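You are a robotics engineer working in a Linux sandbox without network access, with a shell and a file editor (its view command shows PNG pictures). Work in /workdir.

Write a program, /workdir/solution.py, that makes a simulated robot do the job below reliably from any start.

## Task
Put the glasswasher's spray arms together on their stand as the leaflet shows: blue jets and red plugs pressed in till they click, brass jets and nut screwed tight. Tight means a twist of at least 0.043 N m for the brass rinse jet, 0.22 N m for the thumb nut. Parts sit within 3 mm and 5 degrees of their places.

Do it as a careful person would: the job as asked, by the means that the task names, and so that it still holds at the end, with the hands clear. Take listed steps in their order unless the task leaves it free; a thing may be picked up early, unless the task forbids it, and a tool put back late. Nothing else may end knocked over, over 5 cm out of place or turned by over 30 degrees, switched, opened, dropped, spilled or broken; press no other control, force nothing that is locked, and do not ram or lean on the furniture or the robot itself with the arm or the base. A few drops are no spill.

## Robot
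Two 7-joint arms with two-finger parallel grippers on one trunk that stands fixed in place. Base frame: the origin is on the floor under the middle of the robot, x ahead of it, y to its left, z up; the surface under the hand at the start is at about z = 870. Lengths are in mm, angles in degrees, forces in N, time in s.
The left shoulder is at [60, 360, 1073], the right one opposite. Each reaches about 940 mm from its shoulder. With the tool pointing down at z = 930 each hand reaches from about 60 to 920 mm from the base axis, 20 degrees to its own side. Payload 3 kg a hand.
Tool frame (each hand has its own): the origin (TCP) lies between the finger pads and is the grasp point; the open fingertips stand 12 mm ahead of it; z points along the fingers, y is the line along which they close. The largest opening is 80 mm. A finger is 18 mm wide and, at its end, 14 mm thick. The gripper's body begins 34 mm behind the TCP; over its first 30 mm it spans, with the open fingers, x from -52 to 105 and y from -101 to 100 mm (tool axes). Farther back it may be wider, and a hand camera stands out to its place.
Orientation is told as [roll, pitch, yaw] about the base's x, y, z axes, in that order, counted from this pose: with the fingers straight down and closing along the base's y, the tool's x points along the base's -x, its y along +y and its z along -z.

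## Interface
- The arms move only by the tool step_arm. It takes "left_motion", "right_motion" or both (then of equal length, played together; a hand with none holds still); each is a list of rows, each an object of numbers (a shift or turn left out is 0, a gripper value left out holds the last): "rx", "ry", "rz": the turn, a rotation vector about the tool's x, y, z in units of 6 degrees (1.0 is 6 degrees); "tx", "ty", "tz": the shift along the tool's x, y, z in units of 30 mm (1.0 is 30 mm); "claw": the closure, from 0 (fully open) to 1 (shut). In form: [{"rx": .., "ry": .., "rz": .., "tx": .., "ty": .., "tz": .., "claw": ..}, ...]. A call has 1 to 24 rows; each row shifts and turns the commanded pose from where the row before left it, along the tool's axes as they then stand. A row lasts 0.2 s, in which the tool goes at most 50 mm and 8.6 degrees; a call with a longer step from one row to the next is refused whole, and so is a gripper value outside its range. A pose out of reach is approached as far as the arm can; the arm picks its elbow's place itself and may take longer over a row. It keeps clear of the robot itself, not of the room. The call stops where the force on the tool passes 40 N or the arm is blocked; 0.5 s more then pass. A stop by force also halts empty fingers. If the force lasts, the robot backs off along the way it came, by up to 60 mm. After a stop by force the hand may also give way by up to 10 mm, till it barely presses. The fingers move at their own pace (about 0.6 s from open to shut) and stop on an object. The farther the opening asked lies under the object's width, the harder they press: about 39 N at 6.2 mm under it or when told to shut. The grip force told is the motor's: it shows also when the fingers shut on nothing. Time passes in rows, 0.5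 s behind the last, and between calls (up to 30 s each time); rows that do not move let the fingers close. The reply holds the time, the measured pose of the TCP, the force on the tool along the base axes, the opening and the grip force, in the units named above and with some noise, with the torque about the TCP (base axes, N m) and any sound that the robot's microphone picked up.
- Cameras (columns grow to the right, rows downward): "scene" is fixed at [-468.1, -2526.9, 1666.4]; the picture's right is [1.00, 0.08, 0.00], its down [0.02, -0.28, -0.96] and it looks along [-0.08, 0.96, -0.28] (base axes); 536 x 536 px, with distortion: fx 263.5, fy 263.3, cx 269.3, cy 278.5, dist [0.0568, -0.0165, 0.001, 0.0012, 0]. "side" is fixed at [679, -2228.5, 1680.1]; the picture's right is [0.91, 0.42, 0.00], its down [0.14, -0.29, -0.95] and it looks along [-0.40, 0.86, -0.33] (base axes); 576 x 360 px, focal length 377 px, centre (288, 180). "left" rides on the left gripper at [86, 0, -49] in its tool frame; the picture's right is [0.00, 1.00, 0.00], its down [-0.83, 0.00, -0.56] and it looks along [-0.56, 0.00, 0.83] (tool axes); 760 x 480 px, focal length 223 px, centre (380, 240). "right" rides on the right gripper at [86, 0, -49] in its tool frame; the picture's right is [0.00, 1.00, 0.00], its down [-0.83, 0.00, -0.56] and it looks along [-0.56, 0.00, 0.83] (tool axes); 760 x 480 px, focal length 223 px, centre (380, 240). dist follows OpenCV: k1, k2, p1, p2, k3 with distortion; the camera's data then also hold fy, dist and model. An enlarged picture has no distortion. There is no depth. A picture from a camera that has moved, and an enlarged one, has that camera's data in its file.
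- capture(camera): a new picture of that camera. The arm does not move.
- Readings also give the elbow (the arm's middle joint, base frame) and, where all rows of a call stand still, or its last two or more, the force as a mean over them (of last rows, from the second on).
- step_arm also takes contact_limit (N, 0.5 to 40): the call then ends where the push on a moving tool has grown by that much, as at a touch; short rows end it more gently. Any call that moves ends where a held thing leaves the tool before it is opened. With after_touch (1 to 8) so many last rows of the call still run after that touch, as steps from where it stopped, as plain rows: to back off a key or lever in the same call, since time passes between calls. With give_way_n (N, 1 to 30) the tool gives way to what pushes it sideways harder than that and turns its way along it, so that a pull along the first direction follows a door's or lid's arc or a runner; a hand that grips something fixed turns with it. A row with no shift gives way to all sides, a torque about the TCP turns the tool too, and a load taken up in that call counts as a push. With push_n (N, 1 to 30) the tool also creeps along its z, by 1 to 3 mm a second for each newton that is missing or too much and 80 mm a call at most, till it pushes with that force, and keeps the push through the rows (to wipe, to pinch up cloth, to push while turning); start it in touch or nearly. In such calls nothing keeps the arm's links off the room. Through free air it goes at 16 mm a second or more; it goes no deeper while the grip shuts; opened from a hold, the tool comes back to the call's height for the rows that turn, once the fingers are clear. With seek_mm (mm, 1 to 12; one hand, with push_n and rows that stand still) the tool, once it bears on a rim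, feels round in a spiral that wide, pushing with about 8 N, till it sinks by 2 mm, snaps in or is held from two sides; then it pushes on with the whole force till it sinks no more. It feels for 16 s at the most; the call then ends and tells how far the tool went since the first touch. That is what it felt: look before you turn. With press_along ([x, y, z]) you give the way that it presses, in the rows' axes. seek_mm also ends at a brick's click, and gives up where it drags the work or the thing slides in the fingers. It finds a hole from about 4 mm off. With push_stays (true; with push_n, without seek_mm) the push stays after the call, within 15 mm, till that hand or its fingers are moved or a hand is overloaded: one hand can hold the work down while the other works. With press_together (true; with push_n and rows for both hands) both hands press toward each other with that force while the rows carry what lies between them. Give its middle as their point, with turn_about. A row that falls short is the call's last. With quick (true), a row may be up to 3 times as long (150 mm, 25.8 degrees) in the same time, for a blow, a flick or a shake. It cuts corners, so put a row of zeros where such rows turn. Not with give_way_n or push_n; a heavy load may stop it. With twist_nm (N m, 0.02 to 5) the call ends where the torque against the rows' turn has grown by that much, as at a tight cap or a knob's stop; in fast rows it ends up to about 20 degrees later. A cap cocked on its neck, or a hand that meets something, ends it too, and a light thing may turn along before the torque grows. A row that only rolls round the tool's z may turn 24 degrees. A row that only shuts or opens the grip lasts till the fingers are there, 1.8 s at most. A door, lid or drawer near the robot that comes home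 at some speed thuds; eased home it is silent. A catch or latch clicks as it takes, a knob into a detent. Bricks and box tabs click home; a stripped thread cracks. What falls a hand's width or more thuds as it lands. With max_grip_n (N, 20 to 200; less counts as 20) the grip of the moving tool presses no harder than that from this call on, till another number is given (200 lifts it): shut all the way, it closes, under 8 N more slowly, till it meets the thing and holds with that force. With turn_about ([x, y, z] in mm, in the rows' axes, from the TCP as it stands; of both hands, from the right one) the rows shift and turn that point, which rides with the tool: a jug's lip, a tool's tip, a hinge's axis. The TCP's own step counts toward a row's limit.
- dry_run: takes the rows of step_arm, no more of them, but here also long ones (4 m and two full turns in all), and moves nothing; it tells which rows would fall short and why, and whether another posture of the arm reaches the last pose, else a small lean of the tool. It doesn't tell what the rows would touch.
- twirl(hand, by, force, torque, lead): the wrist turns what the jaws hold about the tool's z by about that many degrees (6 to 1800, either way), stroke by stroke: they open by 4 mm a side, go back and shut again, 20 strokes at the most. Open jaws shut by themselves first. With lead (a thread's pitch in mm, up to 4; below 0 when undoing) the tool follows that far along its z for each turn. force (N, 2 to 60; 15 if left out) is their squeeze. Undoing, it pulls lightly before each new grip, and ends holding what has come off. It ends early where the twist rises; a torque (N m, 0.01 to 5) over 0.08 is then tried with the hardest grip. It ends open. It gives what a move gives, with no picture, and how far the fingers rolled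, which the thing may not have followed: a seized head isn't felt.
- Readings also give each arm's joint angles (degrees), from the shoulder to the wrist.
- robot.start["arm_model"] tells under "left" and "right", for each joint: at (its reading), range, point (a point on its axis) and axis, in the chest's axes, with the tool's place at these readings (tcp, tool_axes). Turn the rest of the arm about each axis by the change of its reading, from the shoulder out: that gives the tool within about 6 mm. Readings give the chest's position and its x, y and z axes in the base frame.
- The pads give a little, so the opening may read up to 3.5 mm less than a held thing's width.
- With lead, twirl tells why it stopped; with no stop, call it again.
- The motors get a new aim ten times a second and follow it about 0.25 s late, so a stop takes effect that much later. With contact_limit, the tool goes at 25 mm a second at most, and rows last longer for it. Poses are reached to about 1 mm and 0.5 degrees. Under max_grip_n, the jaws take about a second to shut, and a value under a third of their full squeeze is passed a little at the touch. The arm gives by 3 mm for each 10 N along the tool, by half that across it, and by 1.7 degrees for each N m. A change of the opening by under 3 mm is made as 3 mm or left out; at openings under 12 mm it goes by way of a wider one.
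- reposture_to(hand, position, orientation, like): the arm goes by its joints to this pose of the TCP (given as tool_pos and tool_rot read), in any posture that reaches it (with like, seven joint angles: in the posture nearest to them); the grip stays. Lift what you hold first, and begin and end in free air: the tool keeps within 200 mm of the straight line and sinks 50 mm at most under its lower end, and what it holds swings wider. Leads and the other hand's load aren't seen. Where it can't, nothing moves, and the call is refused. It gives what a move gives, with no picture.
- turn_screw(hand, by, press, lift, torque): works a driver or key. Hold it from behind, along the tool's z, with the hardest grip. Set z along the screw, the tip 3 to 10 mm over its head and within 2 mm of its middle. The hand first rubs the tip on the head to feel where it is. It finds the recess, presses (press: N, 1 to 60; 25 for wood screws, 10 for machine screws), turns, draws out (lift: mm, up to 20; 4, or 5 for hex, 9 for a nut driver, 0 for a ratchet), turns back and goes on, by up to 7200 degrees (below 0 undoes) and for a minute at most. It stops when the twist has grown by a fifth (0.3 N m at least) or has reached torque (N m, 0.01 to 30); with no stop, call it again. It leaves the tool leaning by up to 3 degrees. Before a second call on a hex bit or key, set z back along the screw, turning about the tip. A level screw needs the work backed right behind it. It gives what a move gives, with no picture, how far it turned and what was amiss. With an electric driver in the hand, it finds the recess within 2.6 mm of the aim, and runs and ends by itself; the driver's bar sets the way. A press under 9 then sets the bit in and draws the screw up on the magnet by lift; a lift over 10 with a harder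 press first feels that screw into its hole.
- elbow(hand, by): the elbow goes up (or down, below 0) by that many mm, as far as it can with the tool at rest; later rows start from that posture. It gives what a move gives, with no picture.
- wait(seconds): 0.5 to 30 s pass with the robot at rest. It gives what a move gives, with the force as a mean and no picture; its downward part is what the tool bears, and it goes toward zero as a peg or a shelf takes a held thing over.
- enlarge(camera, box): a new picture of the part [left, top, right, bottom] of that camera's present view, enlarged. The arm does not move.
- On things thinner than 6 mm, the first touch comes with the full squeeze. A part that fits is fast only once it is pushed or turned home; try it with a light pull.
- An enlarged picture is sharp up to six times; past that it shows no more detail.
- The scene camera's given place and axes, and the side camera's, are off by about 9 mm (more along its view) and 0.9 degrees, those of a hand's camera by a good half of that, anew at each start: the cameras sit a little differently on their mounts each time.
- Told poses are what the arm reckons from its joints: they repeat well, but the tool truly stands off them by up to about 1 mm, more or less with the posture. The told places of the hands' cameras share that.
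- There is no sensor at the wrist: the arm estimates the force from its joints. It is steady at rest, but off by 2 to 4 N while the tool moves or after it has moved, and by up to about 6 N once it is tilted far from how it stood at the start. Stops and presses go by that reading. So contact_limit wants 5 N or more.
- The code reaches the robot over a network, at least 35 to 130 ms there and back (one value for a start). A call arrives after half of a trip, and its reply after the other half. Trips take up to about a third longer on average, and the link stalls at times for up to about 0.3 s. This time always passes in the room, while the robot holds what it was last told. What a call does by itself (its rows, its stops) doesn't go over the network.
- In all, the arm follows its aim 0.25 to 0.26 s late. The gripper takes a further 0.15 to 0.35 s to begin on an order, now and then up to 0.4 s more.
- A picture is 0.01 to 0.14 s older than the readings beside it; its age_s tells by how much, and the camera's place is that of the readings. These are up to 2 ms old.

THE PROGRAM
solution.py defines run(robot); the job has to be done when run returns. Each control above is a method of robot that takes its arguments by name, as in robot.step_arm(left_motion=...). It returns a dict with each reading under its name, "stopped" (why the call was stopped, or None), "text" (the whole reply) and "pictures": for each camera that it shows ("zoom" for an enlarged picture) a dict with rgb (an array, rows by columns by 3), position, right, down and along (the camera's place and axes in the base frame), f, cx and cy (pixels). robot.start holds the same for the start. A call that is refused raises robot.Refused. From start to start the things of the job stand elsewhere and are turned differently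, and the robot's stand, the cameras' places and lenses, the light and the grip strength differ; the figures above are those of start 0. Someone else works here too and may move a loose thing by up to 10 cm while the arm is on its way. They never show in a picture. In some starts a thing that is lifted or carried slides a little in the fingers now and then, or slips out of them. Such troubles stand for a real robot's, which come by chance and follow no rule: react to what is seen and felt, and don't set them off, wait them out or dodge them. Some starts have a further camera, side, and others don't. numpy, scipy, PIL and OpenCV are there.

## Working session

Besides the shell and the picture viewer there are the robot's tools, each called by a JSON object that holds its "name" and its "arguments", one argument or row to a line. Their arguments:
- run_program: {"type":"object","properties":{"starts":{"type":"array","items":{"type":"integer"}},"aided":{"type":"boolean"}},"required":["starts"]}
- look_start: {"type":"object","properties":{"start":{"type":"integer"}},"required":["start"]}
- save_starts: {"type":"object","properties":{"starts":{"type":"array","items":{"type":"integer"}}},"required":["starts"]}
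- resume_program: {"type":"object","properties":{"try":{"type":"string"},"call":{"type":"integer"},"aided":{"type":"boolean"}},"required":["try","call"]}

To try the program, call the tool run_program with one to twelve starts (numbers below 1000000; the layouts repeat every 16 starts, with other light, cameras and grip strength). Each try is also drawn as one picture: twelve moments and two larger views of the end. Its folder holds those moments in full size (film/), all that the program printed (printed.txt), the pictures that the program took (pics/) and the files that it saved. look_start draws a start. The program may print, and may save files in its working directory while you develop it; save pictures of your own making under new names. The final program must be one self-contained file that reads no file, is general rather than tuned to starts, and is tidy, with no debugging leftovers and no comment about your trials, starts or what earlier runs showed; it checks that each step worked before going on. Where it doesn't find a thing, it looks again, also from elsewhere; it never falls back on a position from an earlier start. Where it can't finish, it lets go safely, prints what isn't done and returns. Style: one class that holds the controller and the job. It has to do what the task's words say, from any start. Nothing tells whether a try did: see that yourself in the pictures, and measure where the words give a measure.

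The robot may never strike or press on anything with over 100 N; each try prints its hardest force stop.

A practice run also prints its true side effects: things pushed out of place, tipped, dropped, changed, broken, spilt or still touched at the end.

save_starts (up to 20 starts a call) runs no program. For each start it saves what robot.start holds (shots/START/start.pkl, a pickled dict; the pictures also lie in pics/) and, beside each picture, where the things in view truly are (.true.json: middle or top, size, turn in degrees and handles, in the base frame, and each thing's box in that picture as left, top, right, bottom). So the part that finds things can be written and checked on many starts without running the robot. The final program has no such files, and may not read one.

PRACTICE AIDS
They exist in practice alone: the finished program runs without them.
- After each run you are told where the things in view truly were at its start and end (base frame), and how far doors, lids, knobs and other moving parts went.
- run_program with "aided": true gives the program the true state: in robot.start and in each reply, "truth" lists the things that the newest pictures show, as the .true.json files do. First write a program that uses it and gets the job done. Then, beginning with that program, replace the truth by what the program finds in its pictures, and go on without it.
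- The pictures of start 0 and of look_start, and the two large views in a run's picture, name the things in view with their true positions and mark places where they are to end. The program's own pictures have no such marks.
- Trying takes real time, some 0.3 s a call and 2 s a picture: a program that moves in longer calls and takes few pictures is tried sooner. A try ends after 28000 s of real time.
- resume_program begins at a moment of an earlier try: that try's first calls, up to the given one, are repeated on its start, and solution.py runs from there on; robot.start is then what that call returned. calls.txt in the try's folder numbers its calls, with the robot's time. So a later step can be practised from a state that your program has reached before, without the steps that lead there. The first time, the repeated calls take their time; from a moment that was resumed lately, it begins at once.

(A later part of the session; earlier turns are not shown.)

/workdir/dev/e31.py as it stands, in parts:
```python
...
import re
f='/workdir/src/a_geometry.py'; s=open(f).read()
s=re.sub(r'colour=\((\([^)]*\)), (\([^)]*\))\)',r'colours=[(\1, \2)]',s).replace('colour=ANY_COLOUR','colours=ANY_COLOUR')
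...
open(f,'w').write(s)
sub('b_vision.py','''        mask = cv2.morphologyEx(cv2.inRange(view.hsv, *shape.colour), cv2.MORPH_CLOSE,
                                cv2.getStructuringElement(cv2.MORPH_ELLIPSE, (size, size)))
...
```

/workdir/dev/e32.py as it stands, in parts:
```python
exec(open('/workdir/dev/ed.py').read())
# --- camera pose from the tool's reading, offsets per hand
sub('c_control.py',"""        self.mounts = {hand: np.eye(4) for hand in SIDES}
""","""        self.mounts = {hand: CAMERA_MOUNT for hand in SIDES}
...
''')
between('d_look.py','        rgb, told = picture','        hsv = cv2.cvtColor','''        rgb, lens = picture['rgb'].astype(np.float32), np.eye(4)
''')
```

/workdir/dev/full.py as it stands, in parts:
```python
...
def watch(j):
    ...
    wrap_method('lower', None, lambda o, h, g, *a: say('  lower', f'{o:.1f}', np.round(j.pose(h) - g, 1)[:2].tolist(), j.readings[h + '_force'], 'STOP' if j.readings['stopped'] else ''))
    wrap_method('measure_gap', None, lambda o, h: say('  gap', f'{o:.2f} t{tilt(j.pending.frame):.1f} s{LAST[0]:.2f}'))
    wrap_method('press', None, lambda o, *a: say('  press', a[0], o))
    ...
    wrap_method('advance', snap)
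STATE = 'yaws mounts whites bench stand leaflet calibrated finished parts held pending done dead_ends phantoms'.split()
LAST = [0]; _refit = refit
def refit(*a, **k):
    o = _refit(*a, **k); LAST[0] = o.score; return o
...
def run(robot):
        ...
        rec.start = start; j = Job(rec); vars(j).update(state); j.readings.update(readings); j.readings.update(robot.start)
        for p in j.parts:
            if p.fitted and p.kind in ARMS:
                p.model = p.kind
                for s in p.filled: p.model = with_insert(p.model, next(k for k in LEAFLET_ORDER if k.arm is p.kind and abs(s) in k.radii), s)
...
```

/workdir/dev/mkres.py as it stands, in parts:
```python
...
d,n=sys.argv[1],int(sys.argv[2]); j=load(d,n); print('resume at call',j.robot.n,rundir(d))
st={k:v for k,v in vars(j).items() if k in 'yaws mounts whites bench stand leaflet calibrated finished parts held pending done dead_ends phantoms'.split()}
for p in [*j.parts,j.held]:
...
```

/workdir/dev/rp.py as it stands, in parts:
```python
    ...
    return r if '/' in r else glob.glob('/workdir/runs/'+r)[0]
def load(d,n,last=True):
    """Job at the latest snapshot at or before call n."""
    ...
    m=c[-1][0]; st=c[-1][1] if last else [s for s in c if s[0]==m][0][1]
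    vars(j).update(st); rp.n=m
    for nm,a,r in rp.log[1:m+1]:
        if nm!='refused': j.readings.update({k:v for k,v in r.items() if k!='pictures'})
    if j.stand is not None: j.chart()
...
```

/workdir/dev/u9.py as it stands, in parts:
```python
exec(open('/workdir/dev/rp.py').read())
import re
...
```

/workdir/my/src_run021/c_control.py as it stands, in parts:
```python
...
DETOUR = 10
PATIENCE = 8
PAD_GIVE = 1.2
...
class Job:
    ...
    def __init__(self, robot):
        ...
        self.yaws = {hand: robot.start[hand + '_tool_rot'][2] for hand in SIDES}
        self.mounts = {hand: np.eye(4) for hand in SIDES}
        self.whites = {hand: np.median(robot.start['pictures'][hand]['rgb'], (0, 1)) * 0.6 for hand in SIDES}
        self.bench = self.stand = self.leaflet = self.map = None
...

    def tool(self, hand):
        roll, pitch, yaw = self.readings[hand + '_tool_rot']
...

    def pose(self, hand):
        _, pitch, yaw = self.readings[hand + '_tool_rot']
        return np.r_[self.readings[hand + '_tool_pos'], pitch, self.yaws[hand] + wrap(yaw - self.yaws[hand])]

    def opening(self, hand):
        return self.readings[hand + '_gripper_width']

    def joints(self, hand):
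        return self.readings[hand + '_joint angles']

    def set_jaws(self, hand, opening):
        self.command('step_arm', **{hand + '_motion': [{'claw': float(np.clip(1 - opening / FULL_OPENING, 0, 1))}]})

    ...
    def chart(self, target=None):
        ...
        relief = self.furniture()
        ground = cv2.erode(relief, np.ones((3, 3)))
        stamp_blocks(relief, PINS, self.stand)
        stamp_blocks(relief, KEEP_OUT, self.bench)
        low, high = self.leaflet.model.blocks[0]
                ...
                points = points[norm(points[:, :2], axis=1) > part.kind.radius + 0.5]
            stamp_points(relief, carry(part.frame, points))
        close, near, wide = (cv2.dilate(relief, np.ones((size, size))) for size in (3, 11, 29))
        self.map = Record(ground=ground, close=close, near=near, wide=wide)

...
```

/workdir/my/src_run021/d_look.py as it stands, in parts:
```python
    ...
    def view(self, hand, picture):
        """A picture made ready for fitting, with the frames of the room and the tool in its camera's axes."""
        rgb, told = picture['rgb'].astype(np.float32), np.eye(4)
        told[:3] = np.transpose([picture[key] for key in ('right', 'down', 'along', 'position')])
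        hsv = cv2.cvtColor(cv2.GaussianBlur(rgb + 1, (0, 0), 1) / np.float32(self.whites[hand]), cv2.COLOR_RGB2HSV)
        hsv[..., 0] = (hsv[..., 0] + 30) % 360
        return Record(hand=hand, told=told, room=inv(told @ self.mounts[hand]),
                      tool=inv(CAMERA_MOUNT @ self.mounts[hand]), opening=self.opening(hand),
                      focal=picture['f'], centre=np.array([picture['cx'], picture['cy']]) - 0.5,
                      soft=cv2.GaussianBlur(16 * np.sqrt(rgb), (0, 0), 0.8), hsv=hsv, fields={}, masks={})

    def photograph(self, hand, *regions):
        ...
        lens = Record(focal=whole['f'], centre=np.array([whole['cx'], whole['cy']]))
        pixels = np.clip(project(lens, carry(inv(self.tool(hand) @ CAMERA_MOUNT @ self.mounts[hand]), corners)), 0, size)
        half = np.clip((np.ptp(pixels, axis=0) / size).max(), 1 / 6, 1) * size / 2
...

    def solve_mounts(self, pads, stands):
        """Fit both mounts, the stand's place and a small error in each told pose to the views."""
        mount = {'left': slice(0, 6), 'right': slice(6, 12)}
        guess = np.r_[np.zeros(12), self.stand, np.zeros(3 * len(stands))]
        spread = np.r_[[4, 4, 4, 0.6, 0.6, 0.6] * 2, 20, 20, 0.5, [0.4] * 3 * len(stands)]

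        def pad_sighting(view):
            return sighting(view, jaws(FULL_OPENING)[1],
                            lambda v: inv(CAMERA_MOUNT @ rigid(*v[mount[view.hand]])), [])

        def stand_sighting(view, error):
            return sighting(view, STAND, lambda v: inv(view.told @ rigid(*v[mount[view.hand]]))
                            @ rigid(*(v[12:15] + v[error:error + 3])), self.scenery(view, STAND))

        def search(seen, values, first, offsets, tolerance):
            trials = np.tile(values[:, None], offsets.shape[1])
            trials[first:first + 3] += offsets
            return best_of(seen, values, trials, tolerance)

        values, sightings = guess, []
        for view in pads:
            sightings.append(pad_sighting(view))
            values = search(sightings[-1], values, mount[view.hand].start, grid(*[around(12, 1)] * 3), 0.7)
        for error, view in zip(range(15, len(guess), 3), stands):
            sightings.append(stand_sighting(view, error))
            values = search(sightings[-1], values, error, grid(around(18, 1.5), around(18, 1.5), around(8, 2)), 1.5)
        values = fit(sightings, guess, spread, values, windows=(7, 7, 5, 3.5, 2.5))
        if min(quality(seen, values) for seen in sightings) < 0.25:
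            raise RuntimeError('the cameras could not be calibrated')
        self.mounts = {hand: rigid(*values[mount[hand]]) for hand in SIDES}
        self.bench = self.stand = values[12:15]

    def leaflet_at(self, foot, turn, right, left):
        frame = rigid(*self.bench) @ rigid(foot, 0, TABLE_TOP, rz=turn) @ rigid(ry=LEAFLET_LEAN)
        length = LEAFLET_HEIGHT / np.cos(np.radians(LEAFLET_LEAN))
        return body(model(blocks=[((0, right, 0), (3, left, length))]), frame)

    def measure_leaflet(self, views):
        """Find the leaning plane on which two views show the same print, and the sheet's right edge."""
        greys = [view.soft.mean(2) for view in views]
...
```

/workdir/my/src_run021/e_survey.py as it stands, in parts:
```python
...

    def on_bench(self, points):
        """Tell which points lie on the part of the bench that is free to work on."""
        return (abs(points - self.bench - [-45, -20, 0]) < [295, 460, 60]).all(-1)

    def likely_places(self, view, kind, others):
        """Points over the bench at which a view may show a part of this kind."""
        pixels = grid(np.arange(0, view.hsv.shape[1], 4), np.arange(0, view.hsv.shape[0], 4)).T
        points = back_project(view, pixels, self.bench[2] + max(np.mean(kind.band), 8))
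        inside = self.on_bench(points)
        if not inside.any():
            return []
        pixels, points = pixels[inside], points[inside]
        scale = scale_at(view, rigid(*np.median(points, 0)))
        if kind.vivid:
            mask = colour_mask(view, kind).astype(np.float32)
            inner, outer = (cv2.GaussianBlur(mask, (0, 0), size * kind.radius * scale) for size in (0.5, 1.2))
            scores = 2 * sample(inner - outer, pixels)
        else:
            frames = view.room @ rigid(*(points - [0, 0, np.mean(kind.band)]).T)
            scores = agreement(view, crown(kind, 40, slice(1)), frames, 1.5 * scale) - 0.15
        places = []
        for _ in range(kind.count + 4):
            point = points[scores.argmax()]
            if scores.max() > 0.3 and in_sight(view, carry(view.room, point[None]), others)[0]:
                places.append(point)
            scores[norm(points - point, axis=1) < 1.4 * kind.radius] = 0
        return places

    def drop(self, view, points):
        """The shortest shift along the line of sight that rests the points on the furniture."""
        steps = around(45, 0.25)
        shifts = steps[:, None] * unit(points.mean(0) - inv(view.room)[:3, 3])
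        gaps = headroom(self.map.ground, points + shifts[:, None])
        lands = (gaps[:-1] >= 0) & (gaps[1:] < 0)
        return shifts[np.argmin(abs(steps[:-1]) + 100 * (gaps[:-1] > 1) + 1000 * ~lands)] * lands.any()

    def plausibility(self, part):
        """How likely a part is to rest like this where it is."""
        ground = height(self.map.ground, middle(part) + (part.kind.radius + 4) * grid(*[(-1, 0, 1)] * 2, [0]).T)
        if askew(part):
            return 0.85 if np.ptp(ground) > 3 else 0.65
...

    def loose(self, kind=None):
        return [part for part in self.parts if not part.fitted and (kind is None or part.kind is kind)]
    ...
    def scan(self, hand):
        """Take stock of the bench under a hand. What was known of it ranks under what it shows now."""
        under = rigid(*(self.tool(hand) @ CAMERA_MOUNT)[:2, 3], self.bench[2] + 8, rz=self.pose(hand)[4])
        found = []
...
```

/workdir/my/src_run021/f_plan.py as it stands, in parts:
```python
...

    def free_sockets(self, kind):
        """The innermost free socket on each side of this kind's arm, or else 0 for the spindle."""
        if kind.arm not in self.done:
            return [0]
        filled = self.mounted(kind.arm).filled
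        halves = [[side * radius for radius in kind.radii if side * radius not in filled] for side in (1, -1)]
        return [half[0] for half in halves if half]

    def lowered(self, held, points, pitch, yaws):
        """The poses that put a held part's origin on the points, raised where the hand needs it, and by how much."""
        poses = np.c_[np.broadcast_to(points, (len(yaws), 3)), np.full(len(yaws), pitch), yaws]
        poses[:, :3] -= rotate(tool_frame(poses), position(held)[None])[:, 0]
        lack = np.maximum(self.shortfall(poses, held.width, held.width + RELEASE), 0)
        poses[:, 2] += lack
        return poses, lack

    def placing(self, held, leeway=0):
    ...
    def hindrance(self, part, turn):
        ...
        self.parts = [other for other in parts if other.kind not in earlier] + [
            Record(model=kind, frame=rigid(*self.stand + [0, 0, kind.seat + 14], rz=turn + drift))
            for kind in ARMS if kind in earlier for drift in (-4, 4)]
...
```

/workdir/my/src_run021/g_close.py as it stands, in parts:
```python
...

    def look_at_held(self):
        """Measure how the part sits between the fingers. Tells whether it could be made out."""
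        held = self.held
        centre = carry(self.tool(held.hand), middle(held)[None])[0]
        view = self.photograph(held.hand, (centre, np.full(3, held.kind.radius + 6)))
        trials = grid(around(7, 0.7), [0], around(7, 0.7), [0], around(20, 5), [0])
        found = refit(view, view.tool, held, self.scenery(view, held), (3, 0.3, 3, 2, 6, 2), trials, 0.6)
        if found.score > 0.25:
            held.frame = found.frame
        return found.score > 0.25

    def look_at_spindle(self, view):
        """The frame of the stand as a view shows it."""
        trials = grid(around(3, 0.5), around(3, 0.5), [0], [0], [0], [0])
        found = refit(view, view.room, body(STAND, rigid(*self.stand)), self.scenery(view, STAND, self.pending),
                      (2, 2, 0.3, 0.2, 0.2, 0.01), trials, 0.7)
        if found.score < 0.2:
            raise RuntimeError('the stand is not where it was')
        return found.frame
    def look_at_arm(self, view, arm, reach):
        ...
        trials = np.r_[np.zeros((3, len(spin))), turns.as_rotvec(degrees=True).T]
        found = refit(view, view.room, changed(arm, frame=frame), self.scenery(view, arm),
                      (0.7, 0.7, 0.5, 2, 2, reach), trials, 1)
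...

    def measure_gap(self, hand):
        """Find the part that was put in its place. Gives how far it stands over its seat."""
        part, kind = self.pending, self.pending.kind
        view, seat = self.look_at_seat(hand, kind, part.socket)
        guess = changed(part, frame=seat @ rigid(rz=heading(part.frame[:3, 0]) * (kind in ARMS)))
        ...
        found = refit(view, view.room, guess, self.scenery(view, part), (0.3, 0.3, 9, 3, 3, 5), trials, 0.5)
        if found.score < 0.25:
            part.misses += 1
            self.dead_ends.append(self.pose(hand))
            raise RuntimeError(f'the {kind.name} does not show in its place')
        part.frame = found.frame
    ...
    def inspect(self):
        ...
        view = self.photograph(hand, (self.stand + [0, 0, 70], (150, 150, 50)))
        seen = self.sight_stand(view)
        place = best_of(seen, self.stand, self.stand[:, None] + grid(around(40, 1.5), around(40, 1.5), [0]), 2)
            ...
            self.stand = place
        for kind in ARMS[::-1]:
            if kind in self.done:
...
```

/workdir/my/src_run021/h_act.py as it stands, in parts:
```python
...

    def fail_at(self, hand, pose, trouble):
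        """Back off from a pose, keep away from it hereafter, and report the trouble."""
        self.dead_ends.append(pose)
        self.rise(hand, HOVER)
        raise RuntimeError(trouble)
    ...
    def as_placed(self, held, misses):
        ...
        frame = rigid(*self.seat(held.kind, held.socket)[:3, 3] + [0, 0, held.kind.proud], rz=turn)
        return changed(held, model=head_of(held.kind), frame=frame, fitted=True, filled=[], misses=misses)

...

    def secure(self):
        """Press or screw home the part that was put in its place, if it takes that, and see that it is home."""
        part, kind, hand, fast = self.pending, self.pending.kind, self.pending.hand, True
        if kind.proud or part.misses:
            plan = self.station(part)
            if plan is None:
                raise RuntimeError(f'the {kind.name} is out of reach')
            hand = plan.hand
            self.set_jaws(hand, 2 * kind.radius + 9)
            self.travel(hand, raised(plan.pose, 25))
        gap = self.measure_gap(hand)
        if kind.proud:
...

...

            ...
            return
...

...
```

```bash
cd /workdir; export OMP_NUM_THREADS=1; cat > dev/e33.py <<'E'
exec(open('/workdir/dev/ed.py').read())
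sub('c_control.py',"""        self.mounts = {hand: np.eye(4) for hand in SIDES}
""","""        self.mounts = {hand: CAMERA_MOUNT for hand in SIDES}  # how the cameras sit on the hands
        self.offsets = {hand: np.zeros(3) for hand in SIDES}  # what brings the two arms' readings together
""")
between('c_control.py','    def tool(self, hand):','    def opening(','''    def pose(self, hand):
        _, pitch, yaw = self.readings[hand + '_tool_rot']
        return np.r_[self.readings[hand + '_tool_pos'] + self.offsets[hand], pitch,
                     self.yaws[hand] + wrap(yaw - self.yaws[hand])]

    def tool(self, hand):
        return tool_frame(self.pose(hand)) @ rigid(rx=-self.readings[hand + '_tool_rot'][0])

    def camera(self, hand):
        return self.tool(hand) @ self.mounts[hand]

''')
between('d_look.py','        rgb, told = picture','        hsv = cv2.cvtColor','''        rgb = picture['rgb'].astype(np.float32)
''')
sub('d_look.py','''        return Record(hand=hand, told=told, room=inv(told @ self.mounts[hand]),
                      tool=inv(CAMERA_MOUNT @ self.mounts[hand]), opening=self.opening(hand),
                      focal=picture['f'], centre=np.array([picture['cx'], picture['cy']]) - 0.5,
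''','''        return Record(hand=hand, told=self.tool(hand), room=inv(self.camera(hand)), tool=inv(self.mounts[hand]),
                      opening=self.opening(hand), focal=picture['f'],
                      centre=np.array([picture['cx'], picture['cy']]) - 0.5,
''')
sub('d_look.py','carry(inv(self.tool(hand) @ CAMERA_MOUNT @ self.mounts[hand]), corners)','carry(inv(self.camera(hand)), corners)')
sub('e_survey.py','(self.tool(hand) @ CAMERA_MOUNT)[:2, 3]','self.camera(hand)[:2, 3]')
between('d_look.py','    def solve_mounts(','    def leaflet_at(','''    def solve_mounts(self, pads, stands):
        """Fit both mounts, the stand's place and a small error in each told pose to the views."""
        mount = {'left': slice(0, 6), 'right': slice(6, 12)}
        guess = np.r_[np.zeros(12), self.stand, np.zeros(3 + 3 * len(stands))]
        spread = np.r_[[4, 4, 4, 0.6, 0.6, 0.6] * 2, 20, 20, 0.5, [0.7] * 3, [0.3] * 3 * len(stands)]

        def mount_of(hand, values):
            return CAMERA_MOUNT @ rigid(*values[mount[hand]])

        def pad_sighting(view):
            return sighting(view, jaws(FULL_OPENING)[1], lambda v: inv(mount_of(view.hand, v)), [])

        def stand_sighting(view, error):
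            def place(v):
                told = rigid(*(SIDES[view.hand] * v[15:18] - v[error:error + 3])) @ view.told
                return inv(told @ mount_of(view.hand, v)) @ rigid(*v[12:15])

            return sighting(view, STAND, place, self.scenery(view, STAND))

        def search(seen, values, first, offsets, tolerance):
            trials = np.tile(values[:, None], offsets.shape[1])
            trials[first:first + 3] += offsets
            return best_of(seen, values, trials, tolerance)

        values, sightings = guess, []
        for view in pads:
            sightings.append(pad_sighting(view))
            values = search(sightings[-1], values, mount[view.hand].start, grid(*[around(12, 1)] * 3), 0.7)
        for error, view in zip(range(18, len(guess), 3), stands):
            sightings.append(stand_sighting(view, error))
            values = search(sightings[-1], values, error, grid(around(18, 1.5), around(18, 1.5), around(8, 2)), 1.5)
        values = fit(sightings, guess, spread, values, windows=(7, 7, 5, 3.5, 2.5))
        if min(quality(seen, values) for seen in sightings) < 0.25:
            raise RuntimeError('the cameras could not be calibrated')
        self.mounts = {hand: mount_of(hand, values) for hand in SIDES}
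        self.offsets = {hand: side * values[15:18] for hand, side in SIDES.items()}
        self.bench = self.stand = values[12:15]

''')
# --- first guesses with the end-for-end alternative
sub('b_vision.py','''    return sorted(guesses, key=lambda part: -part.score)[:5 if kind.vivid else 2]
''','''    guesses.sort(key=lambda part: -part.score)
    end_for_end = [part for part in guesses[4:] if part.frame[:3, 2] @ guesses[0].frame[:3, 2] < -0.6]
    return guesses[:4] + end_for_end[:2] if kind.vivid else guesses[:2]
''')
sub('b_vision.py','''def scale_at(view, frame):''','''def track(view, axes, part, others, spread, trials, tolerance):
    """Refit a part both from where it was and from the best of the trials. The better fit counts."""
    return max(refit(view, axes, part, others, spread), refit(view, axes, part, others, spread, trials, tolerance),
               key=lambda found: found.score)


def scale_at(view, frame):''')
sub('g_close.py','found = refit(view, view.tool, held,','found = track(view, view.tool, held,')
sub('g_close.py','found = refit(view, view.room, changed(arm','found = track(view, view.room, changed(arm')
E
python dev/e33.py; sed -i "s/STATE = 'yaws mounts/STATE = 'yaws offsets mounts/" dev/full.py; sed -i "s/in 'yaws mounts/in 'yaws offsets mounts/" dev/mkres.py
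python - <<'E'
s=open('/workdir/dev/rp.py').read()
s=s.replace("""    vars(j).update(st); rp.n=m
""","""    vars(j).update(st); rp.n=m
    if 'offsets' not in st: old_state(j,rp)
""").replace("def load(","""def old_state(j,rp):
    k=Job(rp); rows={'left':[], 'right':[]}
    for nm,a,r in rp.log[1:]:
        if nm=='refused': continue
        k.readings.update({x:v for x,v in r.items() if x!='pictures'})
        if nm=='enlarge': T=k.tool(a['camera']); rows[a['camera']].append((T, np.array(r['pictures']['zoom']['position'])-(T@CAMERA_MOUNT)[:3,3]))
    for h in rows:
        x=np.linalg.lstsq(np.vstack([np.c_[np.eye(3),T[:3,:3]] for T,e in rows[h]]),np.concatenate([e for T,e in rows[h]]),rcond=None)[0]
        j.offsets[h]=x[:3]; j.mounts[h]=rigid(*x[3:])@CAMERA_MOUNT@j.mounts[h]
def load(""")
open('/workdir/dev/rp.py','w').write(s)
E
cat > dev/u12.py <<'E'
from data import *
# new calibration on logs: consistency of the stand's place as seen in later views
for d in sorted(glob.glob('/workdir/runs/02[01]_*')):
    log=readlog(d); j=Job(Record(start=decode(log[0][2]))); j.find_stand(); pics=[]
    for nm,a,r in log[1:]:
        if nm!='refused': j.readings.update({k:v for k,v in r.items() if k!='pictures'})
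        if nm=='enlarge': pics.append((a['camera'],r,dict(j.readings)))
    def view(k):
        h,r,rd=pics[k]; j.readings=rd; return j.view(h,decode(r)['pictures']['zoom'])
    V=[view(k) for k in range(8)]
    j.solve_mounts([V[3],V[7]],[V[0],V[2],V[4],V[6]])
    print(d[-10:],j.stand,'off',j.offsets['left'],*[np.r_[(inv(CAMERA_MOUNT)@j.mounts[h])[:3,3],Rotation.from_matrix((inv(CAMERA_MOUNT)@j.mounts[h])[:3,:3]).as_rotvec(degrees=True)] for h in SIDES])
E
cd dev; python u12.py; cd ..; python dev/u9.py
```

```text
020_start0 [705.65  24.39 877.82] off [ 0.3  -0.07 -0.01] [-2.82 -0.68  0.19 -0.41  0.18  0.12] [ 3.44 -0.16 -1.32 -0.09  0.03 -0.23]
020_start1 [655.24 -75.39 877.79] off [-0.09 -0.04  0.15] [ 2.7  -3.13  0.36  0.43  0.5   0.13] [ 4.35 -1.37  7.03  0.31  0.1   0.26]
020_start2 [655.63 -25.06 878.12] off [ 0.3  -0.37  0.06] [-0.51 -4.51  5.23 -0.51 -0.38  0.17] [ 3.02  2.85 -5.56  0.2   0.11  0.58]
020_start3 [704.92 -74.98 877.57] off [-0.21 -0.02  0.05] [-4.78 -3.86 -3.86  0.33  0.03  0.28] [ 3.2   4.99 -4.76  0.04  0.28  0.03]
021_start4 [705.2  -25.01 877.94] off [-0.31  0.38  0.09] [ 4.24  1.42 -3.98  0.32  0.67 -0.12] [ 0.45 -0.97 -3.3   0.13 -0.47 -0.2 ]
021_start5 [704.82  25.52 877.6 ] off [-0.53  0.72  0.03] [ 0.42  0.87  5.68  0.68 -0.15 -0.23] [ 2.98  6.36 10.08  0.41 -0.06 -0.12]
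021_start6 [604.9  124.33 877.86] off [ 0.13  0.53 -0.02] [-0.23 -1.08 -4.62 -0.6   0.02 -0.02] [ 0.55 -3.65  2.13 -0.44  0.08  0.05]
021_start7 [ 655.21 -125.13  877.87] off [ 0.05  0.14 -0.01] [-0.33 -2.75 -5.98 -0.11 -0.18 -0.03] [-5.15 -3.63  6.31  0.25  0.02  0.01]
blue jet [19.8, 354.2, 7.5] t90 h-118 s0.79 -> blue jet [19.2, 355.4, 7.5] t90 h-119 s0.46
blue jet [-55.5, 106.7, 7.5] t90 h95 s0.72 -> blue jet [-51.2, 140.6, 11.0] t0 h132 s0.00
blue jet [-55.2, 106.6, 7.5] t90 h96 s0.74 -> blue jet [-50.5, 140.6, 11.0] t0 h30 s0.00
blue jet [23.7, 364.6, -0.4] t90 h-117 s0.64 -> blue jet [19.0, 355.5, 7.5] t90 h-119 s0.69
blue jet [24.0, 364.9, -0.5] t90 h-117 s0.43 -> blue jet [20.2, 357.5, 7.7] t90 h58 s0.29
blue jet [23.8, 365.2, -0.4] t90 h-117 s0.33 -> blue jet [20.0, 357.0, 7.6] t90 h58 s0.30
```

```bash
cd /workdir; export OMP_NUM_THREADS=1; cat > dev/e34.py <<'E'
exec(open('/workdir/dev/ed.py').read())
between('b_vision.py','    guesses.sort(key','def likeness','''    return sorted(guesses, key=lambda part: -part.score)[:5 if kind.vivid else 2]


''')
between('e_survey.py','    def on_bench(','    def loose(','''    def on_bench(self, points):
        """Tell which points lie over the part of the bench that is free to work on."""
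        return (abs(points - self.bench - [-45, -20, 40]) < [295, 460, 100]).all(-1)

    def likely_places(self, view, kind):
        """Points just over the board at which a view may show a part of this kind."""
        pixels = grid(np.arange(0, view.hsv.shape[1], 4), np.arange(0, view.hsv.shape[0], 4)).T
        points = back_project(view, pixels, self.bench[2] + max(np.mean(kind.band), 8))
        inside = self.on_bench(points)
        if not inside.any():
            return []
        pixels, points = pixels[inside], points[inside]
        scale = scale_at(view, rigid(*np.median(points, 0)))
        if kind.vivid:
            mask = colour_mask(view, kind).astype(np.float32)
            inner, outer = (cv2.GaussianBlur(mask, (0, 0), size * kind.radius * scale) for size in (0.5, 1.2))
            scores = 2 * sample(inner - outer, pixels)
        else:
            frames = view.room @ rigid(*(points - [0, 0, np.mean(kind.band)]).T)
            scores = agreement(view, crown(kind, 40, slice(1)), frames, 1.5 * scale) - 0.15
        places = []
        while scores.max() > 0.3 and len(places) < kind.count + 4:
            places.append(points[scores.argmax()])
            scores[norm(points - places[-1], axis=1) < 1.4 * kind.radius] = 0
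        return places

    def resting_places(self, view, kind, point):
        """Where a part that shows at this point may rest: on the furniture, or nearer by on a mounted arm."""
        rise = np.array([0, 0, max(np.mean(kind.band), 7 * kind.vivid)])
        places, pixel = [point + self.drop(view, point[None] - rise)], project(view, carry(view.room, point[None]))
        for arm in ARMS if kind.vivid else ():
            place = back_project(view, pixel, self.stand[2] + arm.seat + arm.lathes[1].top + rise[2])[0]
            if arm in self.done and place[2] - height(self.map.near, place) < rise[2] + 9:
                places.append(place)
        return places

    def ground(self, points):
        """The heights of what may bear these points. The mounted arms count only for what is up there."""
        return height(self.map.tops if points[..., 2].mean() > self.bench[2] + 55 else self.map.ground, points)

    def drop(self, view, points):
        """The shortest shift along the line of sight that rests the points on what is under them."""
        steps = around(45, 0.25)
        shifts = steps[:, None] * unit(points.mean(0) - inv(view.room)[:3, 3])
        gaps = (points[:, 2] + shifts[:, 2:] - self.ground(points + shifts[:, None])).min(1)
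        lands = (gaps[:-1] >= 0) & (gaps[1:] < 0)
        return shifts[np.argmin(abs(steps[:-1]) + 100 * (gaps[:-1] > 1) + 1000 * ~lands)] * lands.any()

    def plausibility(self, part):
        """How likely a part is to rest like this where it is."""
        ground = self.ground(middle(part) + (part.kind.radius + 4) * grid(*[(-1, 0, 1)] * 2, [0]).T)
        if askew(part):
            return 0.85 if np.ptp(ground) > 3 else 0.65
        if part.kind.stem and tilt(part.frame) < 45:
            return 1.2 if ground[4] > self.bench[2] + 5 else 0.6
        return 0.8 if tilt(part.frame) > 135 else 1

    def locate(self, view, kind, point, others, reach):
        """The stance and place in which a part of this kind, with its middle near the point, fits a view best."""
        def refined(guess):
            lean = 15 if askew(guess) else 0.05
            nudges = grid(around(2.5, 0.5), around(2.5, 0.5), [0], around(lean, 7), around(lean, 7), [0])
            part = refit(view, view.room, guess, others, (3, 3, 4, lean, lean, 15), nudges, 0.5)
            return changed(part, score=likeness(view, part, others) * self.plausibility(part))

        best = surest(refined(guess) for stances in kind.stances
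                      for guess in first_guesses(view, kind, stances, point, reach))
        if 60 < tilt(best.frame) < 120:
            end_for_end = rigid(*centre_of(best), rz=180) @ rigid(*-centre_of(best)) @ best.frame
            best = surest([best, refined(changed(best, frame=end_for_end))])
        return self.settle(view, best)

    def settle(self, view, part):
        """Shift a part along the line of sight till it hangs in a holder by its head, or else rests on something."""
        for shape in (head_of(part.kind), part.kind)[int(tilt(part.frame) > 5):]:
            points = carry(part.frame, thin(shape.surface, 1500))
            if not askew(part) and points[:, 2].min() < self.bench[2] + 55:
                points = np.array([[*middle(part)[:2], points[:, 2].min()]])
            frame = rigid(*self.drop(view, points)) @ part.frame
            if abs(frame[2, 3] - self.bench[2] - HOLDER_TOP) < 1.5:
                break
        return changed(part, model=shape, frame=frame)

    def spot_parts(self, view):
        """All that looks like a loose part in a view."""
        others = self.scenery(view, *self.loose()) + [body(self.leaflet.model, view.room @ self.leaflet.frame)]
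        found = []
        for kind in LEAFLET_ORDER:
            for point in self.likely_places(view, kind) if self.to_find(kind) else []:
                part = surest(self.locate(view, kind, place, others, 0.65 * kind.radius if kind.vivid else 3)
                              for place in self.resting_places(view, kind, point)
                              if in_sight(view, carry(view.room, place[None]), others)[0])
                if part and self.on_bench(middle(part)):
                    doubts = sum(norm(middle(part) - place) < 10 for place in self.phantoms)
                    found.append(changed(part, score=part.score * 0.7 ** doubts))
        return found

''')
sub('b_vision.py','''    return max(refit(view, axes, part, others, spread), refit(view, axes, part, others, spread, trials, tolerance),
               key=lambda found: found.score)
''','''    return surest(refit(view, axes, part, others, spread, *search) for search in ((), (trials, tolerance)))
''')
sub('b_vision.py','def track(','''def surest(parts):
    return max(parts, key=lambda part: part.score, default=None)


def track(''')
sub('c_control.py','''        ground = cv2.erode(relief, np.ones((3, 3)))
''','''        ground = cv2.erode(relief, np.ones((3, 3)))
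        tops = ground.copy()
''')
sub('c_control.py','''            stamp_points(relief, carry(part.frame, points))
''','''            for heights in (relief, tops)[:1 + part.fitted]:
                stamp_points(heights, carry(part.frame, points))
''')
sub('c_control.py','Record(ground=ground, close','Record(ground=ground, tops=tops, close')
sub('f_plan.py','''            Record(model=kind, frame=rigid(*self.stand + [0, 0, kind.seat + 14], rz=turn + drift))''','''            Record(model=kind, frame=rigid(*self.stand + [0, 0, kind.seat + 14], rz=turn + drift), fitted=True)''')
E
python dev/e34.py; python dev/u9.py
```

```text
blue jet [19.8, 354.2, 7.5] t90 h-118 s0.79 -> blue jet [19.2, 355.4, 7.5] t90 h-119 s0.46
blue jet [-55.5, 106.7, 7.5] t90 h95 s0.72 -> blue jet [-51.2, 140.6, 11.0] t0 h132 s0.00
blue jet [-55.2, 106.6, 7.5] t90 h96 s0.74 -> blue jet [-50.5, 140.6, 11.0] t0 h30 s0.00
blue jet [23.7, 364.6, -0.4] t90 h-117 s0.64 -> blue jet [19.0, 355.6, 7.7] t90 h-119 s0.70
blue jet [24.0, 364.9, -0.5] t90 h-117 s0.43 -> blue jet [19.0, 355.0, 7.6] t90 h-119 s0.67
blue jet [23.8, 365.2, -0.4] t90 h-117 s0.33 -> blue jet [19.0, 355.1, 7.6] t90 h-119 s0.71
```

```bash
cd /workdir; export OMP_NUM_THREADS=1; cat > dev/e35.py <<'E'
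exec(open('/workdir/dev/ed.py').read())
between('g_close.py','    def look_at_held(','    def look_at_spindle(','''    def look_at_held(self):
        """Measure how the part sits between the fingers, more widely if it has slid. Tells whether it shows."""
        held = self.held
        for margin in (6, 13, 6):
            centre = carry(self.tool(held.hand), middle(held)[None])[0]
            view = self.photograph(held.hand, (centre, np.full(3, held.kind.radius + margin)))
            trials = grid(around(margin, 0.7), [0], around(margin, 0.7), [0], around(2 * margin + 8, 5), [0])
            found = track(view, view.tool, held, self.scenery(view, held), (3, 0.3, 3, 2, 6, 2), trials, 0.6)
            slide = norm(middle(found) - middle(held))
            if found.score > 0.3:
                held.frame = found.frame
                if slide < 3.5 and found.score > 0.45 * held.kind.vivid:
                    break
        return found.score > 0.3

''')
sub('g_close.py','''        if found.score < 0.2:
            raise RuntimeError(f'the {arm.kind.name} is not as it was')''','''        if found.score < 0.3:
            raise RuntimeError(f'the {arm.kind.name} is not as it was')''')
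sub('g_close.py','''        if found.score < 0.25:
            part.misses += 1
            self.dead_ends.append(self.pose(hand))
''','''        if found.score < (0.45 if kind.vivid else 0.22):
''')
between('g_close.py','        seen = self.sight_stand(view)','        for kind in ARMS[::-1]','''        trials = grid(around(40, 1.5), around(40, 1.5), [0], [0], [0], [0])
        found = track(view, view.room, body(STAND, rigid(*self.stand)), self.scenery(view, STAND),
                      (5, 5, 0.05, 0.01, 0.01, 0.01), trials, 2)
        if found.score > 0.3 and norm(position(found) - self.stand) > 2.5:
            self.stand = position(found)
''')
sub('h_act.py','''    def fail_at(self, hand, pose, trouble):
        """Back off from a pose, keep away from it hereafter, and report the trouble."""
        self.dead_ends.append(pose)
''','''    def back_off(self, hand, trouble):
        """Rise from the work and report the trouble."""
''')
import re
f='/workdir/src/h_act.py'; s=open(f).read()
s=re.sub(r'self\.fail_at\(hand, [\w.\[\]]+, ','self.back_off(hand, ',s); open(f,'w').write(s)
sub('h_act.py',"fitted=True, filled=[], misses=misses)","fitted=True, fast=False, filled=[],\n                       misses=misses)")
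between('h_act.py','    def secure(self):','    def turn_arm(','''    def secure(self):
        """Press or screw home the part that was put in its place, if it takes that, and see that it is home."""
        part, kind = self.pending, self.pending.kind
        if kind.proud or part.misses:
            plan = self.station(part)
            if plan is None:
                raise RuntimeError(f'the {kind.name} is out of reach')
            part.hand = plan.hand
            self.set_jaws(part.hand, 2 * kind.radius + 9)
            self.travel(part.hand, raised(plan.pose, 25))
        hand, gap = part.hand, self.measure_gap()
        if kind.proud and not part.fast:
            level = kind.band[0] + 0.6 if kind.twist else kind.lathes[0].top
            pose = np.r_[position(part) + [0, 0, level + PAD_TIP], plan.pose[3:]]
            part.fast = self.screw(hand, pose, kind) if kind.twist else self.press(hand, pose)
            self.move(hand, raised(np.r_[pose[:3], self.pose(hand)[3:]], 25))
            self.travel(hand, raised(pose, 25))
            gap = self.measure_gap()
        if gap > (2 if part.fast or not kind.proud else 0.5) or kind.twist and not part.fast:
            part.fast = False
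            raise RuntimeError(f'the {kind.name} is not home')
        self.tick_off()

    def tick_off(self):
        """Count the part that was put in its place as home."""
        part, self.pending = self.pending, None
        self.done.append(part.kind)
        if part.socket:
            arm = self.mounted(part.kind.arm)
            arm.model, arm.filled = with_insert(arm.model, part.kind, part.socket), [*arm.filled, part.socket]
            self.replace(part)

''')
sub('g_close.py','def measure_gap(self, hand):','def measure_gap(self):')
sub('g_close.py','self.look_at_seat(hand, kind, part.socket)','self.look_at_seat(part.hand, kind, part.socket)')
between('h_act.py','    def recover(self):','    def work(','''    def recover(self):
        """After a setback, see what is still in the jaws or in its place, and look for what is not."""
        hands = sorted(SIDES, key=lambda hand: -norm(self.pose(hand) - self.rest_pose(hand)))
        self.dead_ends.append(self.pose(hands[0]))
        if self.pending:
            self.pending.misses += 1
            if self.pending.misses > 2 and self.pending.fast:
                self.tick_off()
            elif self.pending.misses > 2:
                self.replace(self.pending)
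                self.pending = None
        if self.held and self.opening(self.held.hand) < self.held.width - 6:
            lost, self.held = self.held, None
            if lost.socket is not None and norm(self.pose(lost.hand)[:2] - self.seat(lost.kind, lost.socket)[:2, 3]) < 40:
                self.pending = self.as_placed(lost, 2)
                self.replace(None, self.pending)
        if self.calibrated and not self.held:
            self.inspect()
            missing = [kind for kind in LEAFLET_ORDER if len(self.loose(kind)) < self.to_find(kind)]
            if missing:
                self.survey(missing, hands)

''')
sub('h_act.py','''                if troubled:
                    troubled = False''','''                if troubled and self.map:
                    troubled = False''')
sub('e_survey.py','''                    return
''','''                    return
        self.phantoms.clear()
''')
between('h_act.py','    def withdraw(self):','    def run(self):','''    def withdraw(self):
        """Put down what is still held and take both hands away."""
        steps = [self.put_down] * bool(self.held) + [partial(self.rest, hand) for hand in SIDES]
        for step in steps if self.map else ():
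            try:
                step()
            except RuntimeError as trouble:
                print(f'While withdrawing: {trouble}.')

''')
sub('a_geometry.py','from types import','from functools import partial\nfrom types import')
sub('c_control.py','PATIENCE = 8','PATIENCE = 10')
s=open('/workdir/dev/full.py').read().replace("lambda o, h: say('  gap'","lambda o: say('  gap'")
s=s.replace("""LAST = [0]; _refit = refit
""","""LAST = [0]; _refit = refit; _track = track
def track(*a, **k):
    o = _track(*a, **k); LAST[0] = o.score; return o
""").replace("""        for p in j.parts:
            if p.fitted and p.kind in ARMS:""","""        for p in j.parts:
            if not hasattr(p, 'fast'): p.fast = False
            if p.fitted and p.kind in ARMS:""")
open('/workdir/dev/full.py','w').write(s)
E
python dev/e35.py; grep -n "fail_at\|back_off" src/*; sed -n 255,300p runs/021_start5/trace.txt | cut -c1-170
```

```text
src/h_act.py:19:    def back_off(self, hand, trouble):
src/h_act.py:42:            self.back_off(hand, f'the fingers met something beside the {name}')
src/h_act.py:47:            self.back_off(hand, f'the fingers missed the {name}')
src/h_act.py:90:            self.back_off(hand, f'the {kind.name} did not go in')
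src/h_act.py:115:            self.back_off(hand, f'the fingers met something beside the {kind.name}')
src/h_act.py:164:            self.back_off(hand, f'the fingers met the {arm.kind.name}')
[569 1120s] PICK brass jet [98.7, -387.4, -0.4] t90 h119 s0.82 right [95.5, -381.8, 7.6, 45.0, 119.1] o25 c12 placing
[573 1128s]   seen brass jet [100.8, -386.3, -0.3] t90 h119 s0.76
[575 1133s]   lower 0.6 [0.0, -0.2] [-0.9, -1.0, -0.9] 
[577 1136s]   got [97.9, -381.3, 32.6, 45.0, 119.3] w14.8 True
[577 1136s] IN -132 [-15.7, -138.9, 125.7, -44.8, 60.0] lack0.0
[580 1141s]   seat [-11.4, -131.4, 110.7] t0.3 h85.5 s0.63
[582 1142s]   held [2.1, 0.0, 13.9] p-44.8 y-0.0 -> [1.2, -0.1, 13.0] p-45.0 y-0.0 s0.64
[584 1145s]   lower 0.1 [0.1, -0.2] [-2.1, -0.7, 1.3] 
[590 1152s]   seat [-18.1, -131.9, 110.2] t0.2 h82.4 s0.66
**** Setback: the brass jet does not show in its place.
[595 1160s]   inspect [-3.1  0.1  0. ] ['83.8/1.5', '82.1/2.3'] s0.43
[601 1169s]   seat [-14.8, -131.4, 109.7] t1.7 h82.9 s0.72
[601 1169s]   gap 3.61 t4.8 s0.31
[603 1173s]   lower 0.4 [-0.0, -0.5] [-0.5, 0.7, 0.6] 
[604 1193s]   twirl 90.0 2 the grip shut on nothing thud
[604 1193s]   screw right False
[608 1198s]   seat [-19.7, -130.3, 110.6] t1.1 h80.7 s0.69
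**** Setback: the brass jet does not show in its place.
[613 1206s]   inspect [ 0.7  0.1 -0. ] ['84.7/0.1', '80.0/0.3'] s0.61
[619 1216s]   seat [-22.7, -130.2, 109.3] t0.7 h80.3 s0.73
**** Setback: the brass jet does not show in its place.
[624 1224s]   inspect [-3.7 -0.2 -0. ] ['84.3/2.8', '81.9/0.9'] s0.38
[632 1232s] SURVEY [700.5  25.6 877.2] missing []
[632 1232s] PICK brass jet [101.1, -216.4, 7.5] t90 h114 s0.88 right [101.5, -217.4, 15.5, 0.0, 23.5] o29 c16 staging
[636 1250s]   seen brass jet [100.4, -215.9, 7.7] t90 h114 s0.70
[638 1256s]   lower 6.1 [-0.8, -0.1] [-1.1, -0.6, 0.4] STOP
**** Setback: the fingers met something beside the brass jet.
[644 1266s]   inspect [ 1.  -0.3 -0. ] ['84.7/0.2', '80.0/0.2'] s0.65
[644 1266s] PICK brass jet [29.3, -209.2, 7.5] t90 h-166 s0.89 right [30.3, -208.9, 16.2, 5.0, 4.3] o27 c18 staging
[650 1278s]   seen brass jet [28.8, -208.2, 7.5] t90 h-164 s0.90
[652 1284s]   lower -0.2 [-0.2, -0.4] [-0.4, -1.1, -1.7] 
[654 1286s]   got [32.4, -207.7, 42.0, 5.1, 5.5] w14.8 True
[654 1286s] DOWN
[655 1286s]   held [-2.0, 0.0, 8.3] p95.1 y-0.1 -> [-4.6, -0.0, 7.4] p97.1 y0.0 s0.77
[659 1294s]   lower 2.0 [-0.4, -0.0] [-1.4, -0.9, 4.3] 
[661 1297s] PICK brass jet [-166.0, -4.7, -0.5] t90 h-90 s0.90 left [-166.0, -11.2, 7.3, 50.0, -90.0] o25 c9 placing
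[667 1310s]   seen brass jet [-166.2, -5.4, -0.4] t90 h-90 s0.70
[669 1315s]   lower 0.3 [0.2, -0.1] [-0.5, 1.0, 1.7] 
[671 1318s]   got [-166.0, -11.6, 32.2, 49.8, -90.1] w15.2 True
[671 1318s] IN 132 [18.1, 136.0, 125.1, -40.1, -50.0] lack0.0
[675 1323s]   seat [22.9, 130.2, 111.0] t0.5 h80.1 s0.62
[677 1325s]   held [1.3, 0.0, 13.9] p-40.1 y-0.0 -> [1.0, 0.0, 13.1] p-40.0 y0.3 s0.59
[679 1328s]   lower -0.1 [-0.2, -0.3] [0.3, -0.3, -0.2] 
[680 1329s]   !! step_arm thud None
[685 1334s]   seat [31.6, 128.7, 111.0] t0.0 h76.0 s0.71
**** Setback: the brass jet does not show in its place.
```

```bash
cd /workdir; export OMP_NUM_THREADS=1; cat > dev/u13.py <<'E'
exec(open('/workdir/dev/rp.py').read())
import re
def recal(d):
    log=readlog(rundir(d)); j=Job(Record(start=decode(log[0][2]))); j.find_stand(); V=[]
    for nm,a,r in log[1:]:
        if nm!='refused': j.readings.update({k:v for k,v in r.items() if k!='pictures'})
        if nm=='enlarge' and len(V)<8: V.append(j.view(a['camera'],decode(r)['pictures']['zoom']))
    j.solve_mounts([V[3],V[7]],[V[0],V[2],V[4],V[6]]); return j
for d in ('021_start5','021_start4','021_start6'):
    c=recal(d); tr=open(rundir(d)+'/trace.txt').read()
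    for m in re.finditer(r'\[(\d+) \d+s\] IN (\S+) .*\n\[(\d+) \d+s\]   seat.*\n\[(\d+) \d+s\]   held.*\n\[(\d+) \d+s\]   lower.*\n(.*\n.*)',tr):
        n0,sock,n1,n2,n3=int(m[1]),float(m[2]),int(m[3]),int(m[4]),int(m[5])
        if abs(sock) not in (62,132): continue
        j=load(d,n0); j.mounts,j.offsets,j.stand=c.mounts,c.offsets,c.stand; h=j.held.hand
        v=view_at(j,n1); j.look_at_arm(v,j.mounted(NARROW_ARM),8); seat=j.seat(BRASS_JET,sock)
        v=view_at(j,n2); trials = grid(around(7, 0.7), [0], around(7, 0.7), [0], around(20, 5), [0])
        f=track(v,v.tool,j.held,j.scenery(v,j.held),(3,.3,3,2,6,2),trials,.6)
        at(j,n3); E=inv(seat)@j.tool(h)@f.frame
        fin=carry(inv(j.mounted(NARROW_ARM).frame)@j.tool(h),spread_jaws(FINGERS,j.held.width+RELEASE))
        over=fin[(abs(fin[:,1])<9)&(abs(fin[:,0])<146)]
        print(d,n0,h,sock,'yaw-arm',round(wrap(j.pose(h)[4]-heading(seat[:3,0]))),'err',E[:3,3],'tilt',round(tilt(E),1),'lowest finger',fin[:,2].min().round(1),'|',re.sub(r'\[\d+ \d+s\]','',m[6]).replace('\n',';')[:100])
E
python dev/u13.py
```

```text
021_start5 515 left 62.0 yaw-arm -149 err [ 1.07 -0.99  3.43] tilt 0.1 lowest finger 19.3 |    seat [4.8, 61.7, 110.7] t0.4 h86.4 s0.65;   gap 4.01 t0.8 s0.78
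021_start5 545 left -62.0 yaw-arm -157 err [ 0.92 -0.41  4.11] tilt 0.3 lowest finger 18.4 |    seat [-2.7, -61.8, 110.9] t0.2 h88.1 s0.66;   gap 3.83 t0.8 s0.82
021_start5 577 right -132.0 yaw-arm -26 err [-0.67  1.81  4.47] tilt 0.3 lowest finger 18.4 |    seat [-18.1, -131.9, 110.2] t0.2 h82.4 s0.66;**** Setback: the brass jet does not show in its pla
021_start5 671 left 132.0 yaw-arm -130 err [ 0.72 -0.37  2.35] tilt 0.5 lowest finger 16.5 |    !! step_arm thud None;   seat [31.6, 128.7, 111.0] t0.0 h76.0 s0.71
021_start5 733 right -132.0 yaw-arm -16 err [0.03 1.57 2.56] tilt 0.4 lowest finger 17.1 |    seat [-33.6, -127.8, 110.7] t0.7 h75.4 s0.74;   gap 3.75 t0.3 s0.76
021_start5 963 right 132.0 yaw-arm 150 err [ 0.83 -2.4   4.88] tilt 0.5 lowest finger 18.6 |    seat [-4.0, -131.2, 110.8] t0.1 h-91.8 s0.65;   gap 3.88 t0.3 s0.74
021_start4 508 right -62.0 yaw-arm -30 err [0.38 0.06 4.54] tilt 0.7 lowest finger 20.9 |    seat [-2.1, -61.7, 111.4] t0.1 h89.3 s0.58;   gap 3.67 t0.7 s0.80
021_start4 540 right 62.0 yaw-arm -27 err [1.05 1.12 3.92] tilt 0.1 lowest finger 18.6 |    seat [1.6, 62.6, 110.2] t0.2 h88.8 s0.61;   gap 4.04 t0.6 s0.75
021_start4 574 right -132.0 yaw-arm -29 err [0.54 0.66 4.02] tilt 1.6 lowest finger 18.9 |    seat [-4.0, -131.3, 111.8] t0.4 h88.4 s0.65;   gap 3.19 t1.4 s0.80
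021_start4 624 left 132.0 yaw-arm -149 err [0.61 0.13 3.57] tilt 1.2 lowest finger 17.1 |    seat [4.6, 132.7, 110.8] t0.3 h88.1 s0.66;   gap 3.50 t0.6 s0.74
021_start6 492 left -62.0 yaw-arm -160 err [-0.27  0.67  3.54] tilt 0.7 lowest finger 20.1 |    seat [-2.1, -62.7, 110.8] t0.2 h89.1 s0.59;   gap 3.67 t0.4 s0.71
021_start6 523 right -132.0 yaw-arm -20 err [-0.92 -0.58  4.18] tilt 0.9 lowest finger 20.0 |    seat [1.2, -132.7, 102.1] t4.0 h90.4 s0.59;   gap 3.32 t4.0 s0.77
021_start6 557 left 62.0 yaw-arm -150 err [-0.09 -1.26  1.58] tilt 4.3 lowest finger 16.9 |    seat [-1.1, 61.9, 110.9] t0.4 h90.2 s0.56;   gap 3.85 t0.2 s0.75
021_start6 607 left 132.0 yaw-arm -140 err [-0.02  0.62  2.58] tilt 1.1 lowest finger 17.1 |    seat [-2.7, 132.2, 111.9] t0.4 h90.9 s0.62;   gap 3.11 t0.8 s0.72
```

```bash
cd /workdir; export OMP_NUM_THREADS=1; cat > dev/e36.py <<'E'
exec(open('/workdir/dev/ed.py').read())
between('f_plan.py','    def free_sockets(','    def lowered(','''    def free_sockets(self, kind):
        """The sockets that may be filled next, or else 0 for the spindle.

        The wide arm is filled from the hub outward. The narrow one would tip unless it is kept in balance.
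        """
        if kind.arm not in self.done:
            return [0]
        filled, sides = self.mounted(kind.arm).filled, (1, -1)
        if kind.arm is NARROW_ARM:
            inner, outer = kind.radii
            rows = [np.multiply((inner, -outer, outer, -inner), side) for side in np.sign(filled[:1]) or sides]
        else:
            rows = [np.multiply(kind.radii, side) for side in sides]
        return [socket for row in rows for socket in row[~np.isin(row, filled)][:1]]

''')
sub('f_plan.py',"for side in np.sign(filled[:1]) or sides]","for side in (np.sign(filled[:1]) if filled else sides)]")
E
python dev/e36.py; cat dev/sim.py
```

```text
from data import *
import sys
V='v' in sys.argv
if V: sys.argv.remove('v')
K={k.name:k for k in LEAFLET_ORDER}
def load(n):
    j,view,N=cached(n)
    j.parts=[Record(kind=K[a],model=K[a],frame=f,score=s,fitted=False,stagings=0) for a,f,s in pickle.load(open(f'/workdir/my/parts{n}.pkl','rb'))]
    if len(j.loose(BRASS_JET))<4: j.parts.append(Record(kind=BRASS_JET,model=BRASS_JET,frame=rigid(*j.stand+[-135,-202,-.5],rz=40)@rigid(ry=90),score=1,fitted=False,stagings=0))
    j.chart(); return j
def rel(j,p): return np.r_[p[:3]-j.stand,p[3:]].round().astype(int).tolist()
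def desc(j,P): return str([((middle(p)-j.stand).round().tolist(),round(heading(p.frame[:3,2])),round(tilt(p.frame))) for p in P])
def do(j,g,out,t1,tag=''):
    kind=g.part.kind; held=gripped(g); j.replace(g.part); o=g.then; fr=tool_frame(o.pose)@held.frame; st=g.onward==j.staging
    gc=g.cost-o.cost-DETOUR*st*(1+g.part.stagings)
    if V: print(tag,kind.name,desc(j,[g.part]),g.hand,rel(j,g.pose),round(g.opening),'hold %.2f'%purchase(g.part,g.pose),'sq' if g.square else 'SKEW','->','STAGE' if st else o.socket,rel(j,o.pose),'cost %.1f %.1f'%(gc,o.cost),'%.1fs'%(time.time()-t1))
    out.append(f"{tag}{kind.name[:2]}{g.hand[0].upper()}{'*' if st else ''}{'' if g.square else '/'}{gc:.0f}+{o.cost:.0f}")
    if st:
        ax=fr[:3,2]; c=centre_of(changed(held,frame=fr))
        if abs(ax[2])<.7: fr=rigid(c[0],c[1],j.bench[2]-8+kind.radius,rz=heading(ax))@rigid(ry=90)@rigid(z=-(kind.lathes[0].top+kind.lathes[0].bottom)/2)
        j.replace(None,changed(held,frame=fr,stagings=held.stagings+1))
    else:
        j.done.append(kind)
        if kind.arm:
            arm=j.mounted(kind.arm); arm.model=with_insert(arm.model,kind,o.socket); arm.filled.append(o.socket); j.chart()
        else:
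            j.replace(None,changed(held,frame=rigid(*j.stand+[0,0,kind.seat],rz=heading(fr[:3,0])),fitted=True,filled=[]))
if __name__=='__main__':
  for n in map(int,sys.argv[1:]):
    j=load(n); t0=time.time(); out=[]
    for kind in LEAFLET_ORDER:
        tries=0
        while kind is WIDE_ARM:
            t1=time.time(); B=j.in_the_way(); g=j.choose_grip(B,[j.staging])
            if g is None:
                if B: out.append('!!blocked '+desc(j,B))
                break
            do(j,g,out,t1,'pre-')
        while j.done.count(kind)<kind.count:
            t1=time.time(); g=j.choose_grip(j.loose(kind),[j.placing,j.staging]); tries+=1
            if g is None or tries>3*kind.count:
                out.append(f'\n   !!{kind.name} {"none" if g is None else "loop"} '+desc(j,j.loose(kind))+'\n')
                for p in j.loose(kind): j.replace(p)
                if kind in ARMS: j.parts.append(Record(kind=kind,model=kind,frame=rigid(*j.stand+[0,0,kind.seat],rz=90),fitted=True,filled=[]))
                j.done+=[kind]*(kind.count-j.done.count(kind)); j.chart(); break
            do(j,g,out,t1)
    print(n,j.stand.round()[:2],f'{time.time()-t0:.0f}s',' '.join(out),flush=True)
```

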